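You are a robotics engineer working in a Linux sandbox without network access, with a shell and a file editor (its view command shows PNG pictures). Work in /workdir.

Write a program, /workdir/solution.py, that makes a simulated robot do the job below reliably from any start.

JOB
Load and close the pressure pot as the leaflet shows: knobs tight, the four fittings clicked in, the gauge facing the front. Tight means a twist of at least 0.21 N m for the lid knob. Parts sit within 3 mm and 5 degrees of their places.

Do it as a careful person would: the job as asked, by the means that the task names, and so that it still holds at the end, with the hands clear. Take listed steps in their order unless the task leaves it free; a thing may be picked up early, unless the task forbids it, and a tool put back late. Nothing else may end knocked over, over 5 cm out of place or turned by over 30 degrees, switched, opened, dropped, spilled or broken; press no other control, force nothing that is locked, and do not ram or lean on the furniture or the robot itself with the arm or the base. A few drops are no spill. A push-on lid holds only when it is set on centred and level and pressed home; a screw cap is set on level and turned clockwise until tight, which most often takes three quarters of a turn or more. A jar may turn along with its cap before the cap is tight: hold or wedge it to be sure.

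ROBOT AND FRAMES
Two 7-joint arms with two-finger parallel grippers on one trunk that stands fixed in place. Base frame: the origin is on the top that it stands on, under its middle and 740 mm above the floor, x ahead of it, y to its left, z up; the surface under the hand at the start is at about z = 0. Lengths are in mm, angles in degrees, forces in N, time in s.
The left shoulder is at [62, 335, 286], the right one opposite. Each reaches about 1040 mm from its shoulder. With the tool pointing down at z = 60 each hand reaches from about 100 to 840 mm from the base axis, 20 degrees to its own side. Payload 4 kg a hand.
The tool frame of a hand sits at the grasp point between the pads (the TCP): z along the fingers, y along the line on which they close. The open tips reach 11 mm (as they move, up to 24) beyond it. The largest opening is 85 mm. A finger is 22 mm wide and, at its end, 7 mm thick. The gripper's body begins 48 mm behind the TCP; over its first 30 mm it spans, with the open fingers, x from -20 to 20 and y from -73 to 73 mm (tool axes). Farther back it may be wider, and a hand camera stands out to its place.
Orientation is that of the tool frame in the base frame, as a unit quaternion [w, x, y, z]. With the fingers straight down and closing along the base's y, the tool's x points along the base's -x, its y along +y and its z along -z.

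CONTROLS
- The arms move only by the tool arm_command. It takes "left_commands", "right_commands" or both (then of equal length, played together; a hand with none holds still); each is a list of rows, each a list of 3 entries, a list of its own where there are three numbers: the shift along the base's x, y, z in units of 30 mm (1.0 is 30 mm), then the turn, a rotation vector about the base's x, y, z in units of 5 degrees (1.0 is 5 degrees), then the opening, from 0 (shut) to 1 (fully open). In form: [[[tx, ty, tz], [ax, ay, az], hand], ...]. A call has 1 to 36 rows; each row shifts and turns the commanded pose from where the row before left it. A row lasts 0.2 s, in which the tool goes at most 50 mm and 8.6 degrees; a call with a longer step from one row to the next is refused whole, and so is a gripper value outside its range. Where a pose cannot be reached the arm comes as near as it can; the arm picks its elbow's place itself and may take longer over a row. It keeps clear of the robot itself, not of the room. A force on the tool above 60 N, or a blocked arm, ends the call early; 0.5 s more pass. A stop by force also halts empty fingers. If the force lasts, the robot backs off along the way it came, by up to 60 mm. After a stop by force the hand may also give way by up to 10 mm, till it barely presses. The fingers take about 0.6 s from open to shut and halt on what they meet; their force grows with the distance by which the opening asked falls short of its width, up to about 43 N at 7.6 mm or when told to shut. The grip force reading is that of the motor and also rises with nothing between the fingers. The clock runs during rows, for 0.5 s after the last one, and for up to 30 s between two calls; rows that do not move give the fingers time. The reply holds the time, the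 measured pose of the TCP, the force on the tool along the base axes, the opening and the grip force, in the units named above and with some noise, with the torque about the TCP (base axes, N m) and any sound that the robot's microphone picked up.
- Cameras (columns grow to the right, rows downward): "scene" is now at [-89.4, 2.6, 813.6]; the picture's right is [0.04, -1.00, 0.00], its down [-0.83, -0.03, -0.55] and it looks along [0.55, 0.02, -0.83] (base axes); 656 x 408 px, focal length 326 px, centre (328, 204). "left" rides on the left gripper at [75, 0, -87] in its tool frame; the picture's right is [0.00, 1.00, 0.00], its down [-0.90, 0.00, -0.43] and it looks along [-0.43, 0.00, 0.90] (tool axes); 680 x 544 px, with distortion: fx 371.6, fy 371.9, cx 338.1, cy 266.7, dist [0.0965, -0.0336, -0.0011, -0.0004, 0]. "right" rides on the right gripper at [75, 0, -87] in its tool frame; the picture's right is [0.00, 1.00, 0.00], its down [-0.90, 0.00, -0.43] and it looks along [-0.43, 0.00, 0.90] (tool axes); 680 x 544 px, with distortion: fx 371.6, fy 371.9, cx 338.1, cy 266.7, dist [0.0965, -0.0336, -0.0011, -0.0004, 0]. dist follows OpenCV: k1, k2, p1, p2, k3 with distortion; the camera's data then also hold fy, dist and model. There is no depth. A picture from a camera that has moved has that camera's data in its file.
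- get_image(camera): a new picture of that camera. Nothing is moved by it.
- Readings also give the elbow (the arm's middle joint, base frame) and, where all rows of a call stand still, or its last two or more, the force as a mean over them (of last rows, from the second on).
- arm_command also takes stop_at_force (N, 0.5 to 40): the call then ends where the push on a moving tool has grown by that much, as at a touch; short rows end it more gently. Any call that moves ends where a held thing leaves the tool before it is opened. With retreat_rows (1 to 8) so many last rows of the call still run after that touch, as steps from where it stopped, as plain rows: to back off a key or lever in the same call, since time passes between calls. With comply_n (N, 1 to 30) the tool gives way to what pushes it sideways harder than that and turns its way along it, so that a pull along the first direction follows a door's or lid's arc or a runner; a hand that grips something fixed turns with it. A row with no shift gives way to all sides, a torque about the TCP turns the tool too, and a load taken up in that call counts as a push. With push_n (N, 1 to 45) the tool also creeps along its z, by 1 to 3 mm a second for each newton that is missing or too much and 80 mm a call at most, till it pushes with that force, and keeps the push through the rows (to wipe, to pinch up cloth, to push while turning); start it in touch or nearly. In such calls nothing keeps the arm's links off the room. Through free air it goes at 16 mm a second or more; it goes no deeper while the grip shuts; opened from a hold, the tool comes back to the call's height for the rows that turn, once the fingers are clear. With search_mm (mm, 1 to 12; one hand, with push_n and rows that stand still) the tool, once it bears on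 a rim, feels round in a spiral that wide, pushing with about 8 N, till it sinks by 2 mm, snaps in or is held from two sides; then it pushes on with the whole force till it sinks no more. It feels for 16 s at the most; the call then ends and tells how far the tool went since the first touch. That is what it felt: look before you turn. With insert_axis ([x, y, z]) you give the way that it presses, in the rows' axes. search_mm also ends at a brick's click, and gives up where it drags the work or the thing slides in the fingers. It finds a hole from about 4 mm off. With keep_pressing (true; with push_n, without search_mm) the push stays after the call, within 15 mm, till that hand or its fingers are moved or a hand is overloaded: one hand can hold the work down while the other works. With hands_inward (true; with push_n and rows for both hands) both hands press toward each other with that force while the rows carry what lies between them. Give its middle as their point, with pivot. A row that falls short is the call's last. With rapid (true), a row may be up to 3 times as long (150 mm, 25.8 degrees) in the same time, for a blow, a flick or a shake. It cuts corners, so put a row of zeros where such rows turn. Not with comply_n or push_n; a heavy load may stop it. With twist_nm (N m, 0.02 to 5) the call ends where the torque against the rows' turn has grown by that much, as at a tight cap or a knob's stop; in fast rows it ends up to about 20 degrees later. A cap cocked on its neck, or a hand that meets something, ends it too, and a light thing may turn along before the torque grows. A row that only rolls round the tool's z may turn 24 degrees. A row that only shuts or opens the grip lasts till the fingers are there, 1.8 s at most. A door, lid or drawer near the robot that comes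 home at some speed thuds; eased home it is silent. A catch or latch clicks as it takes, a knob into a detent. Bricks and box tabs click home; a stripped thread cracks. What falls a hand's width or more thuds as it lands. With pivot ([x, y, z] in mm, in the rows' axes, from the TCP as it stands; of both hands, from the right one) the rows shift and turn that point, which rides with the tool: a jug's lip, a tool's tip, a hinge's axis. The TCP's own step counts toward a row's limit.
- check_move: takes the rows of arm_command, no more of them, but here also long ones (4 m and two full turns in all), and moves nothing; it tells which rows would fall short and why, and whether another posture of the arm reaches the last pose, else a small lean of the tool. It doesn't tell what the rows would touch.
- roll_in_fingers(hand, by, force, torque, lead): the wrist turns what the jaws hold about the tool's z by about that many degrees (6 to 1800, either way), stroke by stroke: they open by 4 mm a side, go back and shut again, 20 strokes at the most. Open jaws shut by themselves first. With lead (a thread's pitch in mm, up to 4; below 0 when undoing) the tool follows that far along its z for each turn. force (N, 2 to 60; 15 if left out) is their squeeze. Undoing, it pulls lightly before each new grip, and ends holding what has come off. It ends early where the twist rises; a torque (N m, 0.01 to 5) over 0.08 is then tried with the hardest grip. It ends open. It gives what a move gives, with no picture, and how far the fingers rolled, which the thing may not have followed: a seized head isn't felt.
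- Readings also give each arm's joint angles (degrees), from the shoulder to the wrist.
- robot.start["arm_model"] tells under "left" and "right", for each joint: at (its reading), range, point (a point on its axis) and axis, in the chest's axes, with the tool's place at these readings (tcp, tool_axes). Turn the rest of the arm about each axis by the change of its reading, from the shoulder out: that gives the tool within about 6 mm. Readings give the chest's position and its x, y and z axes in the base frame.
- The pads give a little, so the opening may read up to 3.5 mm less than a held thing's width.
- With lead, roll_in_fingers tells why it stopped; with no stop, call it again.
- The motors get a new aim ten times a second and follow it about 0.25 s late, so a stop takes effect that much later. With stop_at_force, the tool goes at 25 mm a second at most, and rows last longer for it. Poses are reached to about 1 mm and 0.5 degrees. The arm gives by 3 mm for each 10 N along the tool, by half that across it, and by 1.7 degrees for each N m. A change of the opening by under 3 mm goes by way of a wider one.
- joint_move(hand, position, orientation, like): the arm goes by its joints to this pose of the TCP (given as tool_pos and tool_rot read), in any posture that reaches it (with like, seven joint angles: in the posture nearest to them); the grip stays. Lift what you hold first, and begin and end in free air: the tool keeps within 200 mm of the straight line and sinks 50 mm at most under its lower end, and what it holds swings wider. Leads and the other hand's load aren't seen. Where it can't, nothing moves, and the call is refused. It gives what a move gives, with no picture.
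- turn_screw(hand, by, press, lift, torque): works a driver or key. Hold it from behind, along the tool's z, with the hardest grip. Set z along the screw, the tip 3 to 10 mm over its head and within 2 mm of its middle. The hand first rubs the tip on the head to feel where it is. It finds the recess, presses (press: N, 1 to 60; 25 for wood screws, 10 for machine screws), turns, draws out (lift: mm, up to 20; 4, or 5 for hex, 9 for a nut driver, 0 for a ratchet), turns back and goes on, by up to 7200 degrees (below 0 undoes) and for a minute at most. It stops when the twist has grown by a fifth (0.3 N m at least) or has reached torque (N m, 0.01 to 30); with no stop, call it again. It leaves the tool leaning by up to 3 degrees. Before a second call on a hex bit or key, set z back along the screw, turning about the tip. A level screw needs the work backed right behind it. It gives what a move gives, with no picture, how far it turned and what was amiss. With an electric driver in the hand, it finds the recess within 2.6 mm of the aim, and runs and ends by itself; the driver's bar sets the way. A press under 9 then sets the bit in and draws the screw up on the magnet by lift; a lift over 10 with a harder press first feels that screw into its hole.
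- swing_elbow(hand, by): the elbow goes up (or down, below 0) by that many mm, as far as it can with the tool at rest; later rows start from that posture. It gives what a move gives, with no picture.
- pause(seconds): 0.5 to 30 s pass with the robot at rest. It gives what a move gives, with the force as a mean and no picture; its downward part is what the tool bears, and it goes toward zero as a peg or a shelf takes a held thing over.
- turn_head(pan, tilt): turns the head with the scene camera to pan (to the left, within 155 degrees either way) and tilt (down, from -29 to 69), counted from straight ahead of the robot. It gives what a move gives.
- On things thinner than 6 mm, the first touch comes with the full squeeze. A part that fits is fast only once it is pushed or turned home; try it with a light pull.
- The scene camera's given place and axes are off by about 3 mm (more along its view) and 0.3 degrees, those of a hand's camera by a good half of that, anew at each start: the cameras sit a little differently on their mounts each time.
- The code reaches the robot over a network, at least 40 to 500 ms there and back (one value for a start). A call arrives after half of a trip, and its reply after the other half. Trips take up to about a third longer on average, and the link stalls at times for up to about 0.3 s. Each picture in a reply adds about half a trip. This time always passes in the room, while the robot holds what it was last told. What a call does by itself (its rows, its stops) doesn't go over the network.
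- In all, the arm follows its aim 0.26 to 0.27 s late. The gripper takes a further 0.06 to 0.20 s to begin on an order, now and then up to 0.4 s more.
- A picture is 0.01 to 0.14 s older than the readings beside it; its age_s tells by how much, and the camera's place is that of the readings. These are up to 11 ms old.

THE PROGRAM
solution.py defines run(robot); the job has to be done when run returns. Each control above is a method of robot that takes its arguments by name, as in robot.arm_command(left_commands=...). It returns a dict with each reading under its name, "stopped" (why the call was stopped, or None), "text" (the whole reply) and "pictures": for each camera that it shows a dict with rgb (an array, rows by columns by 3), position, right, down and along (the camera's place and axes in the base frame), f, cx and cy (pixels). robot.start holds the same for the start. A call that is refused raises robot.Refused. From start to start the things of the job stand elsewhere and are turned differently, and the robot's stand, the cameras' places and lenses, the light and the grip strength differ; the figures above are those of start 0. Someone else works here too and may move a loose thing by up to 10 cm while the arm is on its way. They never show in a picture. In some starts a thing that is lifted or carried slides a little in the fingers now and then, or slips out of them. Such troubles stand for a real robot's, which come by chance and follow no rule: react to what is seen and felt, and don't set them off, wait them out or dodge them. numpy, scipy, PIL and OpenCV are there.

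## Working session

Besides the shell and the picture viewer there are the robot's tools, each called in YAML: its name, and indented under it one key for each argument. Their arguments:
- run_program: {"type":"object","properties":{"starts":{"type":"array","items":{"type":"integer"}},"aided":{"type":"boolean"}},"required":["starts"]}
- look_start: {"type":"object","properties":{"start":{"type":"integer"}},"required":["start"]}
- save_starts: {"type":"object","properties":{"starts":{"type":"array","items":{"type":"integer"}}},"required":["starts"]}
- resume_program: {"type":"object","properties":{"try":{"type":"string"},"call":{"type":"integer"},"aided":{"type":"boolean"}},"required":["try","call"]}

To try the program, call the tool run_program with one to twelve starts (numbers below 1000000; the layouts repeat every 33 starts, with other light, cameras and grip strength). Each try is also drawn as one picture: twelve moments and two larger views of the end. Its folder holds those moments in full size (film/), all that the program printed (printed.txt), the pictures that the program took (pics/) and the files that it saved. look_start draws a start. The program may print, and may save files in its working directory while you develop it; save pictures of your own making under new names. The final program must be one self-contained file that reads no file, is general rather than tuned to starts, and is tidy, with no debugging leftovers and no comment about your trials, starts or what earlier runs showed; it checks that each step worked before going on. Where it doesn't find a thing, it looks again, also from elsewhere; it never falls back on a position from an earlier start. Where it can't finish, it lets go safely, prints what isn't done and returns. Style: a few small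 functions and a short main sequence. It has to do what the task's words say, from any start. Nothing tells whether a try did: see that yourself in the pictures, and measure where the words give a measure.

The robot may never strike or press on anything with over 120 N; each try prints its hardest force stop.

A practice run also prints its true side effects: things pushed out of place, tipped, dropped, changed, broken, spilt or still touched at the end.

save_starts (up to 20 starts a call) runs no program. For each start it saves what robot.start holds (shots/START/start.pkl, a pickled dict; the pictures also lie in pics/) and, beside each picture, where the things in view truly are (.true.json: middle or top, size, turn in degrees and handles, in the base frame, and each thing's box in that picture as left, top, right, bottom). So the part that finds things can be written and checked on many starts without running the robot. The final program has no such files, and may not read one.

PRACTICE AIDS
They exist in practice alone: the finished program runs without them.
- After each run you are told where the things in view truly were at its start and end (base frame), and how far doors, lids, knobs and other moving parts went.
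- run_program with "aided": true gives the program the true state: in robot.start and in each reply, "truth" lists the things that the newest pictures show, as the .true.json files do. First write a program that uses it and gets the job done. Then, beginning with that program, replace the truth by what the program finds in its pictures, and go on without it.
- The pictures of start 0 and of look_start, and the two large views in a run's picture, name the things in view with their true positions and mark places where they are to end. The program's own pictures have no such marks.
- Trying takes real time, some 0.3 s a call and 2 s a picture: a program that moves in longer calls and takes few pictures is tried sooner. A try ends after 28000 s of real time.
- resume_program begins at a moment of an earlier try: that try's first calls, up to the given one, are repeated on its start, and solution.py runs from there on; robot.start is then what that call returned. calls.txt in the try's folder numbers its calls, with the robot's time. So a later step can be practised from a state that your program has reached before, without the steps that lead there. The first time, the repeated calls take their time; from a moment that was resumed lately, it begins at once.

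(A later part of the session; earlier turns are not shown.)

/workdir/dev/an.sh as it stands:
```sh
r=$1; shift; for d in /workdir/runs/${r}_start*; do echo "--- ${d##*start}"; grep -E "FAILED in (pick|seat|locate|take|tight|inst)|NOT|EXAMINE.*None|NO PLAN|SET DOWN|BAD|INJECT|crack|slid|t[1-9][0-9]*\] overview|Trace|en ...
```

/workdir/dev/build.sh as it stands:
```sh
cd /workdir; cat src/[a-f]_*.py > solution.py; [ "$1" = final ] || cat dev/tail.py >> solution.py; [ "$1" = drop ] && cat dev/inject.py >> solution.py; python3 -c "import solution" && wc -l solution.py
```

run_program:
  starts: [57,58,59,60,61,62,63,64,65,66,67,68]
  aided: true

```text
start 57: the program ran to its end; ended at 1561 s after 679 calls; force stops 0; side effects: none; picture: runs/024_start57/film.png
truly, at the start (base frame, mm): sealant bottle middle [428.0, 120.0, 57.0], turned 140.0 degrees; neck strainer middle [214.0, 446.0, 50.0], turned -173.0 degrees; lid seal middle [218.0, 313.0, 16.0], turned -80.0 degrees; pot lid middle [191.0, -156.0, 26.0], turned -13.0 degrees; lid knob middle [181.0, 184.0, 12.0], turned -98.0 degrees; lid knob middle [230.0, 73.0, 12.0], turned -90.0 degrees; lid knob middle [140.0, 25.0, 12.0], turned -77.0 degrees; dip tube middle [465.0, 318.0, 90.0], turned -111.0 degrees; pressure gauge middle [330.0, -25.0, 34.0], turned -121.0 degrees; safety valve middle [446.0, -237.0, 24.0], turned -33.0 degrees; air regulator middle [470.0, -181.0, 26.0], turned -3.0 degrees; tube stand middle [465.0, 318.0, 70.0], turned -111.0 degrees; fittings rack middle [385.0, -120.0, 13.0], turned -90.0 degrees; leaflet middle [599.0, -100.0, 133.0], turned -90.0 degrees; strainer rack middle [257.0, 451.0, 43.0], turned -107.0 degrees; seal rest middle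 [218.0, 313.0, 6.0], turned -80.0 degrees
truly, at the end (base frame, mm): pot lid middle [307.0, 121.0, 154.0], turned -90.0 degrees; lid knob middle [347.0, 193.0, 154.0], turned -116.0 degrees; lid knob middle [242.0, 120.0, 154.0], turned -139.0 degrees; lid knob middle [347.0, 47.0, 154.0], turned 118.0 degrees; dip tube middle [319.0, 121.0, 123.0], turned -144.0 degrees; pressure gauge middle [360.0, 120.0, 179.0], turned -90.0 degrees; safety valve middle [296.0, 88.0, 169.0], turned 38.0 degrees; air regulator middle [296.0, 154.0, 171.0], turned 104.0 degrees; strainer rack middle [258.0, 451.0, 43.0], turned -107.0 degrees
the lid has moved; trying again

start 58: the program ran to its end; ended at 1488 s after 624 calls; force stops 0; side effects: none; picture: runs/024_start58/film.png
truly, at the start (base frame, mm): sealant bottle middle [464.0, 290.0, 57.0], turned -124.0 degrees; neck strainer middle [240.0, 552.0, 48.0], turned 54.0 degrees; lid seal middle [298.0, 333.0, 16.0], turned -94.0 degrees; pot lid middle [198.0, -103.0, 25.0], turned -115.0 degrees; lid knob middle [216.0, 184.0, 12.0], turned -110.0 degrees; lid knob middle [314.0, 115.0, 12.0], turned -63.0 degrees; lid knob middle [232.0, 55.0, 12.0], turned -100.0 degrees; dip tube middle [460.0, 448.0, 90.0], turned -63.0 degrees; pressure gauge middle [381.0, -15.0, 34.0], turned 41.0 degrees; safety valve middle [433.0, -40.0, 24.0], turned 68.0 degrees; air regulator middle [536.0, 2.0, 26.0], turned 13.0 degrees; strainer rack middle [340.0, 455.0, 43.0], turned -90.0 degrees; fittings rack middle [466.0, -140.0, 13.0], turned -96.0 degrees; lid rest middle [298.0, -161.0, 6.0], turned -111.0 degrees; tube stand middle [460.0, 448.0, 70.0], turned -63.0 degrees; leaflet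 middle [676.0, -64.0, 133.0], turned -91.0 degrees
truly, at the end (base frame, mm): pot lid middle [407.0, 119.0, 154.0], turned -90.0 degrees; lid knob middle [447.0, 193.0, 154.0], turned 123.0 degrees; lid knob middle [342.0, 120.0, 154.0], turned -70.0 degrees; lid knob middle [447.0, 47.0, 154.0], turned -114.0 degrees; dip tube middle [419.0, 119.0, 123.0], turned -38.0 degrees; pressure gauge middle [460.0, 119.0, 179.0], turned -90.0 degrees; safety valve middle [396.0, 86.0, 169.0], turned 1.0 degrees; air regulator middle [396.0, 152.0, 171.0], turned 113.0 degrees; strainer rack middle [340.0, 455.0, 43.0], turned -90.0 degrees; tube stand middle [460.0, 448.0, 70.0], turned -63.0 degrees; seal rest middle [298.0, 333.0, 6.0], turned -94.0 degrees

start 59: the program ran to its end; ended at 1720 s after 702 calls; force stops 0; side effects: none; picture: runs/024_start59/film.png
truly, at the start (base frame, mm): sealant bottle middle [451.0, 196.0, 57.0], turned -113.0 degrees; neck strainer middle [549.0, 170.0, 48.0], turned -8.0 degrees; lid seal middle [249.0, 261.0, 16.0], turned -119.0 degrees; pot lid middle [274.0, -172.0, 31.0], turned -132.0 degrees; lid knob middle [334.0, 7.0, 12.0], turned -74.0 degrees; lid knob middle [232.0, 51.0, 12.0], turned 79.0 degrees; lid knob middle [243.0, -20.0, 12.0], turned -78.0 degrees; dip tube middle [467.0, 404.0, 90.0], turned -115.0 degrees; pressure gauge middle [299.0, -28.0, 11.0], turned -22.0 degrees; safety valve middle [520.0, 68.0, 24.0], turned 11.0 degrees; air regulator middle [566.0, -210.0, 26.0], turned 93.0 degrees; strainer rack middle [340.0, 405.0, 43.0], turned -90.0 degrees; seal rest middle [249.0, 261.0, 6.0], turned -119.0 degrees; lid rest middle [326.0, -188.0, 6.0], turned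 -111.0 degrees; tube stand middle [467.0, 404.0, 70.0], turned -115.0 degrees; fittings rack middle [482.0, -173.0, 13.0], turned -108.0 degrees
truly, at the end (base frame, mm): pot lid middle [408.0, 71.0, 154.0], turned -90.0 degrees; lid knob middle [342.0, 70.0, 154.0], turned -139.0 degrees; lid knob middle [447.0, 143.0, 154.0], turned -174.0 degrees; lid knob middle [447.0, -3.0, 154.0], turned 3.0 degrees; dip tube middle [420.0, 71.0, 123.0], turned -164.0 degrees; pressure gauge middle [461.0, 71.0, 179.0], turned -90.0 degrees; safety valve middle [397.0, 38.0, 169.0], turned -115.0 degrees; air regulator middle [397.0, 104.0, 171.0], turned 81.0 degrees; strainer rack middle [340.0, 405.0, 43.0], turned -90.0 degrees; tube stand middle [467.0, 404.0, 70.0], turned -115.0 degrees

start 60: the program ran to its end; ended at 1470 s after 622 calls; force stops 0; side effects: none; picture: runs/024_start60/film.png
truly, at the start (base frame, mm): sealant bottle middle [547.0, -43.0, 57.0], turned 103.0 degrees; neck strainer middle [289.0, 472.0, 48.0], turned 40.0 degrees; lid seal middle [421.0, 232.0, 16.0], turned -83.0 degrees; pot lid middle [196.0, -145.0, 25.0], turned -111.0 degrees; lid knob middle [236.0, 142.0, 12.0], turned 136.0 degrees; lid knob middle [266.0, 57.0, 12.0], turned -105.0 degrees; lid knob middle [350.0, -40.0, 12.0], turned -51.0 degrees; dip tube middle [559.0, 336.0, 90.0], turned -129.0 degrees; pressure gauge middle [474.0, -74.0, 34.0], turned 160.0 degrees; safety valve middle [443.0, -310.0, 24.0], turned 167.0 degrees; air regulator middle [574.0, 67.0, 26.0], turned 81.0 degrees; lid rest middle [316.0, -139.0, 6.0], turned -93.0 degrees; fittings rack middle [448.0, -174.0, 13.0], turned -103.0 degrees; seal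 rest middle [421.0, 232.0, 6.0], turned -83.0 degrees; strainer rack middle [340.0, 405.0, 43.0], turned -90.0 degrees
truly, at the end (base frame, mm): pot lid middle [407.0, 70.0, 154.0], turned -90.0 degrees; lid knob middle [447.0, -3.0, 154.0], turned 8.0 degrees; lid knob middle [342.0, 70.0, 154.0], turned 155.0 degrees; lid knob middle [447.0, 143.0, 154.0], turned 67.0 degrees; dip tube middle [419.0, 70.0, 123.0], turned -156.0 degrees; pressure gauge middle [460.0, 70.0, 179.0], turned -90.0 degrees; safety valve middle [396.0, 37.0, 169.0], turned -47.0 degrees; air regulator middle [396.0, 103.0, 171.0], turned 64.0 degrees; strainer rack middle [340.0, 405.0, 43.0], turned -90.0 degrees

start 61: the program ran to its end; ended at 1837 s after 678 calls; force stops 0; side effects: none; picture: runs/024_start61/film.png
truly, at the start (base frame, mm): sealant bottle middle [424.0, 188.0, 57.0], turned 60.0 degrees; neck strainer middle [175.0, 197.0, 48.0], turned 91.0 degrees; lid seal middle [270.0, 55.0, 16.0], turned -74.0 degrees; pot lid middle [306.0, -462.0, 27.0], turned -53.0 degrees; lid knob middle [202.0, -158.0, 12.0], turned -28.0 degrees; lid knob middle [377.0, -238.0, 12.0], turned -86.0 degrees; lid knob middle [243.0, -246.0, 12.0], turned -79.0 degrees; dip tube middle [515.0, 28.0, 90.0], turned -123.0 degrees; pressure gauge middle [471.0, -254.0, 34.0], turned 73.0 degrees; safety valve middle [279.0, -326.0, 24.0], turned 17.0 degrees; air regulator middle [333.0, -186.0, 26.0], turned -28.0 degrees; leaflet middle [638.0, -356.0, 133.0], turned -89.0 degrees; fittings rack middle [485.0, -370.0, 13.0], turned -90.0 degrees; tube stand middle [515.0, 28.0, 70.0], turned -123.0 degrees; lid rest middle [264.0, -388.0,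 6.0], turned -63.0 degrees; strainer rack middle [340.0, 205.0, 43.0], turned -90.0 degrees
truly, at the end (base frame, mm): pot lid middle [408.0, -130.0, 154.0], turned -90.0 degrees; lid knob middle [447.0, -57.0, 154.0], turned 177.0 degrees; lid knob middle [342.0, -130.0, 154.0], turned 170.0 degrees; lid knob middle [447.0, -203.0, 154.0], turned -61.0 degrees; dip tube middle [420.0, -130.0, 123.0], turned -122.0 degrees; pressure gauge middle [461.0, -130.0, 179.0], turned -90.0 degrees; safety valve middle [397.0, -163.0, 169.0], turned -177.0 degrees; air regulator middle [398.0, -97.0, 171.0], turned -159.0 degrees; lid rest middle [264.0, -387.0, 6.0], turned -63.0 degrees

start 62: the program ran to its end; ended at 1668 s after 660 calls; force stops 0; side effects: none; picture: runs/024_start62/film.png
truly, at the start (base frame, mm): sealant bottle middle [271.0, 96.0, 57.0], turned 54.0 degrees; neck strainer middle [166.0, 172.0, 48.0], turned -140.0 degrees; lid seal middle [186.0, -14.0, 16.0], turned -36.0 degrees; pot lid middle [391.0, -445.0, 27.0], turned -15.0 degrees; lid knob middle [201.0, -189.0, 12.0], turned -10.0 degrees; lid knob middle [267.0, -92.0, 12.0], turned -10.0 degrees; lid knob middle [424.0, -220.0, 12.0], turned 122.0 degrees; dip tube middle [237.0, 228.0, 90.0], turned -37.0 degrees; pressure gauge middle [494.0, -170.0, 34.0], turned -6.0 degrees; safety valve middle [666.0, -198.0, 24.0], turned 145.0 degrees; air regulator middle [723.0, -282.0, 26.0], turned -65.0 degrees; lid rest middle [436.0, -364.0, 6.0], turned -79.0 degrees; fittings rack middle [605.0, -201.0, 13.0], turned -45.0 degrees; leaflet middle [702.0, -7.0, 133.0], turned -43.0 degrees
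truly, at the end (base frame, mm): pot lid middle [381.0, -87.0, 154.0], turned -45.0 degrees; lid knob middle [460.0, -111.0, 154.0], turned -13.0 degrees; lid knob middle [334.0, -133.0, 154.0], turned -21.0 degrees; lid knob middle [356.0, -7.0, 154.0], turned -8.0 degrees; dip tube middle [390.0, -78.0, 123.0], turned 86.0 degrees; pressure gauge middle [419.0, -49.0, 179.0], turned -45.0 degrees; safety valve middle [397.0, -117.0, 169.0], turned -160.0 degrees; air regulator middle [350.0, -71.0, 171.0], turned -24.0 degrees
the fingers did not close on the knob; trying again

start 63: the program ran to its end; ended at 1828 s after 678 calls; force stops 0; side effects: none; picture: runs/024_start63/film.png
truly, at the start (base frame, mm): sealant bottle middle [447.0, 155.0, 57.0], turned -36.0 degrees; neck strainer middle [130.0, -106.0, 48.0], turned -175.0 degrees; lid seal middle [340.0, -110.0, 16.0], turned 1.0 degrees; pot lid middle [764.0, -245.0, 30.0], turned -66.0 degrees; lid knob middle [456.0, -98.0, 12.0], turned 54.0 degrees; lid knob middle [533.0, -89.0, 12.0], turned -13.0 degrees; lid knob middle [547.0, -189.0, 12.0], turned 19.0 degrees; dip tube middle [207.0, 63.0, 90.0], turned 1.0 degrees; pressure gauge middle [634.0, -114.0, 11.0], turned 57.0 degrees; safety valve middle [763.0, 146.0, 24.0], turned -141.0 degrees; air regulator middle [894.0, 46.0, 26.0], turned 25.0 degrees; seal rest middle [340.0, -110.0, 6.0], turned 1.0 degrees; strainer rack middle [195.0, -60.0, 43.0], turned 0.0 degrees; tube stand middle [207.0, 63.0, 70.0], turned 1.0 degrees; lid rest middle [700.0, -198.0, 6.0], turned 20.0 degrees; leaflet middle [735.0, 280.0, 133.0], turned -1.0 degrees
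truly, at the end (base frame, mm): lid seal middle [530.0, 20.0, 131.0], turned 92.0 degrees; pot lid middle [531.0, 7.0, 154.0], turned 0.0 degrees; lid knob middle [457.0, 47.0, 154.0], turned -86.0 degrees; lid knob middle [530.0, -58.0, 154.0], turned -126.0 degrees; lid knob middle [603.0, 47.0, 154.0], turned 36.0 degrees; dip tube middle [531.0, 19.0, 123.0], turned 32.0 degrees; pressure gauge middle [531.0, 60.0, 179.0], turned -1.0 degrees; safety valve middle [564.0, -4.0, 169.0], turned -113.0 degrees; air regulator middle [498.0, -4.0, 171.0], turned 44.0 degrees

start 64: the program ran to its end; ended at 1529 s after 649 calls; force stops 0; side effects: none; picture: runs/024_start64/film.png
truly, at the start (base frame, mm): sealant bottle middle [465.0, 191.0, 57.0], turned -31.0 degrees; neck strainer middle [162.0, 364.0, 48.0], turned 28.0 degrees; lid seal middle [192.0, 221.0, 16.0], turned -92.0 degrees; pot lid middle [258.0, -223.0, 31.0], turned 24.0 degrees; lid knob middle [299.0, 140.0, 12.0], turned 99.0 degrees; lid knob middle [320.0, -68.0, 12.0], turned -80.0 degrees; lid knob middle [234.0, -28.0, 12.0], turned -143.0 degrees; dip tube middle [403.0, 332.0, 90.0], turned -70.0 degrees; pressure gauge middle [529.0, -159.0, 18.0], turned 16.0 degrees; safety valve middle [364.0, -359.0, 24.0], turned -92.0 degrees; air regulator middle [518.0, -197.0, 26.0], turned -160.0 degrees; strainer rack middle [290.0, 355.0, 43.0], turned -90.0 degrees; tube stand middle [403.0, 332.0, 70.0], turned -70.0 degrees; lid rest middle [275.0, -204.0, 6.0], turned -90.0 degrees; seal rest middle [192.0, 221.0, 6.0], turned -92.0 degrees; fittings rack middle [471.0, -224.0, 13.0], turned -90.0 degrees
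truly, at the end (base frame, mm): pot lid middle [358.0, 19.0, 154.0], turned -90.0 degrees; lid knob middle [397.0, 93.0, 154.0], turned 66.0 degrees; lid knob middle [397.0, -53.0, 154.0], turned -120.0 degrees; lid knob middle [292.0, 20.0, 154.0], turned 115.0 degrees; dip tube middle [371.0, 19.0, 123.0], turned -150.0 degrees; pressure gauge middle [412.0, 19.0, 179.0], turned -89.0 degrees; safety valve middle [348.0, -14.0, 169.0], turned 75.0 degrees; air regulator middle [348.0, 52.0, 171.0], turned 60.0 degrees; strainer rack middle [290.0, 355.0, 43.0], turned -90.0 degrees; tube stand middle [403.0, 332.0, 70.0], turned -70.0 degrees

start 65: the program ran to its end; ended at 1920 s after 749 calls; force stops 0; side effects: none; picture: runs/024_start65/film.png
truly, at the start (base frame, mm): sealant bottle middle [563.0, 112.0, 57.0], turned -159.0 degrees; neck strainer middle [504.0, 447.0, 48.0], turned 149.0 degrees; lid seal middle [384.0, 283.0, 16.0], turned -76.0 degrees; pot lid middle [216.0, -168.0, 25.0], turned -174.0 degrees; lid knob middle [345.0, 150.0, 12.0], turned -57.0 degrees; lid knob middle [267.0, 120.0, 12.0], turned -57.0 degrees; lid knob middle [193.0, 101.0, 12.0], turned -139.0 degrees; dip tube middle [585.0, 238.0, 90.0], turned -129.0 degrees; pressure gauge middle [389.0, -128.0, 34.0], turned -146.0 degrees; safety valve middle [499.0, -174.0, 24.0], turned -145.0 degrees; air regulator middle [329.0, -32.0, 26.0], turned -88.0 degrees; seal rest middle [384.0, 283.0, 6.0], turned -76.0 degrees; strainer rack middle [340.0, 405.0, 43.0], turned -90.0 degrees; lid rest middle [321.0, -175.0, 6.0], turned -100.0 degrees; tube stand middle [585.0, 238.0, 70.0], turned -129.0 degrees; fittings rack middle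 [536.0, -164.0, 13.0], turned -76.0 degrees
truly, at the end (base frame, mm): lid seal middle [420.0, 71.0, 131.0], turned 19.0 degrees; pot lid middle [407.0, 70.0, 154.0], turned -90.0 degrees; lid knob middle [342.0, 70.0, 154.0], turned -64.0 degrees; lid knob middle [447.0, 143.0, 154.0], turned -57.0 degrees; lid knob middle [447.0, -3.0, 154.0], turned -59.0 degrees; dip tube middle [420.0, 70.0, 123.0], turned -31.0 degrees; pressure gauge middle [461.0, 70.0, 179.0], turned -90.0 degrees; safety valve middle [397.0, 37.0, 169.0], turned -94.0 degrees; air regulator middle [397.0, 103.0, 171.0], turned -12.0 degrees; strainer rack middle [340.0, 405.0, 43.0], turned -90.0 degrees
the tube slipped out of the fingers; trying again
the tube does not go into its place; trying again

start 66: the program ran to its end; ended at 1617 s after 625 calls; force stops 0; side effects: none; picture: runs/024_start66/film.png
truly, at the start (base frame, mm): sealant bottle middle [627.0, 275.0, 57.0], turned 41.0 degrees; neck strainer middle [353.0, 336.0, 50.0], turned 161.0 degrees; lid seal middle [281.0, 193.0, 16.0], turned -90.0 degrees; pot lid middle [294.0, -287.0, 31.0], turned 178.0 degrees; lid knob middle [255.0, 85.0, 12.0], turned 12.0 degrees; lid knob middle [333.0, -108.0, 12.0], turned 6.0 degrees; lid knob middle [297.0, -28.0, 12.0], turned -56.0 degrees; dip tube middle [456.0, 200.0, 90.0], turned -58.0 degrees; pressure gauge middle [515.0, -150.0, 34.0], turned 129.0 degrees; safety valve middle [536.0, 44.0, 24.0], turned 148.0 degrees; air regulator middle [565.0, -288.0, 26.0], turned -21.0 degrees; fittings rack middle [485.0, -270.0, 13.0], turned -90.0 degrees; leaflet middle [697.0, -237.0, 133.0], turned -90.0 degrees; tube stand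 middle [456.0, 200.0, 70.0], turned -58.0 degrees; strainer rack middle [396.0, 315.0, 43.0], turned -78.0 degrees; lid rest middle [331.0, -274.0, 6.0], turned -120.0 degrees
truly, at the end (base frame, mm): lid seal middle [420.0, -29.0, 131.0], turned -170.0 degrees; pot lid middle [407.0, -30.0, 154.0], turned -90.0 degrees; lid knob middle [447.0, -103.0, 154.0], turned -175.0 degrees; lid knob middle [447.0, 43.0, 154.0], turned -173.0 degrees; lid knob middle [342.0, -30.0, 154.0], turned -130.0 degrees; dip tube middle [419.0, -30.0, 123.0], turned -85.0 degrees; pressure gauge middle [460.0, -30.0, 179.0], turned -91.0 degrees; safety valve middle [396.0, -63.0, 169.0], turned 29.0 degrees; air regulator middle [396.0, 3.0, 171.0], turned 118.0 degrees; strainer rack middle [396.0, 315.0, 43.0], turned -78.0 degrees

start 67: the program ran to its end; ended at 1637 s after 657 calls; force stops 0; side effects: none; picture: runs/024_start67/film.png
truly, at the start (base frame, mm): sealant bottle middle [569.0, 335.0, 57.0], turned 175.0 degrees; neck strainer middle [477.0, 203.0, 48.0], turned -151.0 degrees; lid seal middle [339.0, 248.0, 16.0], turned -77.0 degrees; pot lid middle [296.0, -197.0, 30.0], turned 61.0 degrees; lid knob middle [333.0, 123.0, 12.0], turned -104.0 degrees; lid knob middle [267.0, 130.0, 12.0], turned -115.0 degrees; lid knob middle [237.0, 40.0, 12.0], turned 73.0 degrees; dip tube middle [429.0, 407.0, 90.0], turned -70.0 degrees; pressure gauge middle [432.0, -43.0, 34.0], turned 157.0 degrees; safety valve middle [335.0, 45.0, 24.0], turned -158.0 degrees; air regulator middle [542.0, -246.0, 26.0], turned -177.0 degrees; strainer rack middle [340.0, 405.0, 43.0], turned -90.0 degrees; seal rest middle [339.0, 248.0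, 6.0], turned -77.0 degrees; tube stand middle [429.0, 407.0, 70.0], turned -70.0 degrees; lid rest middle [309.0, -152.0, 6.0], turned -111.0 degrees; fittings rack middle [485.0, -170.0, 13.0], turned -90.0 degrees
truly, at the end (base frame, mm): lid seal middle [420.0, 69.0, 131.0], turned -39.0 degrees; pot lid middle [407.0, 70.0, 154.0], turned -90.0 degrees; lid knob middle [342.0, 70.0, 154.0], turned -135.0 degrees; lid knob middle [447.0, 143.0, 154.0], turned -59.0 degrees; lid knob middle [447.0, -3.0, 154.0], turned -180.0 degrees; dip tube middle [420.0, 70.0, 123.0], turned -118.0 degrees; pressure gauge middle [461.0, 70.0, 179.0], turned -90.0 degrees; safety valve middle [397.0, 37.0, 169.0], turned -143.0 degrees; air regulator middle [397.0, 103.0, 171.0], turned 158.0 degrees; strainer rack middle [340.0, 405.0, 43.0], turned -90.0 degrees; tube stand middle [429.0, 407.0, 70.0], turned -70.0 degrees

start 68: the program ran to its end; ended at 1896 s after 697 calls; force stops 0; side effects: none; picture: runs/024_start68/film.png
truly, at the start (base frame, mm): sealant bottle middle [513.0, 173.0, 57.0], turned -24.0 degrees; neck strainer middle [598.0, 419.0, 48.0], turned 15.0 degrees; lid seal middle [257.0, 270.0, 16.0], turned -117.0 degrees; pot lid middle [196.0, -135.0, 27.0], turned 84.0 degrees; lid knob middle [265.0, 138.0, 12.0], turned -100.0 degrees; lid knob middle [235.0, 77.0, 12.0], turned -74.0 degrees; lid knob middle [222.0, -5.0, 12.0], turned -102.0 degrees; dip tube middle [485.0, 290.0, 90.0], turned -96.0 degrees; pressure gauge middle [408.0, -93.0, 34.0], turned -130.0 degrees; safety valve middle [351.0, -267.0, 24.0], turned -165.0 degrees; air regulator middle [561.0, -81.0, 26.0], turned -117.0 degrees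; lid rest middle [288.0, -146.0, 6.0], turned -86.0 degrees; fittings rack middle [457.0, -185.0, 13.0], turned -73.0 degrees; seal rest middle [257.0, 270.0, 6.0], turned -117.0 degrees; strainer rack middle [340.0, 405.0, 43.0], turned -90.0 degrees; tube stand middle [485.0, 290.0, 70.0], turned -96.0 degrees
truly, at the end (base frame, mm): pot lid middle [407.0, 70.0, 154.0], turned -90.0 degrees; lid knob middle [342.0, 70.0, 154.0], turned -9.0 degrees; lid knob middle [447.0, 143.0, 154.0], turned -61.0 degrees; lid knob middle [447.0, -3.0, 154.0], turned 64.0 degrees; dip tube middle [420.0, 70.0, 123.0], turned 151.0 degrees; pressure gauge middle [461.0, 70.0, 179.0], turned -90.0 degrees; safety valve middle [397.0, 36.0, 169.0], turned 33.0 degrees; air regulator middle [397.0, 102.0, 171.0], turned -7.0 degrees; strainer rack middle [340.0, 405.0, 43.0], turned -90.0 degrees
the valve slipped out of the fingers; trying again
```

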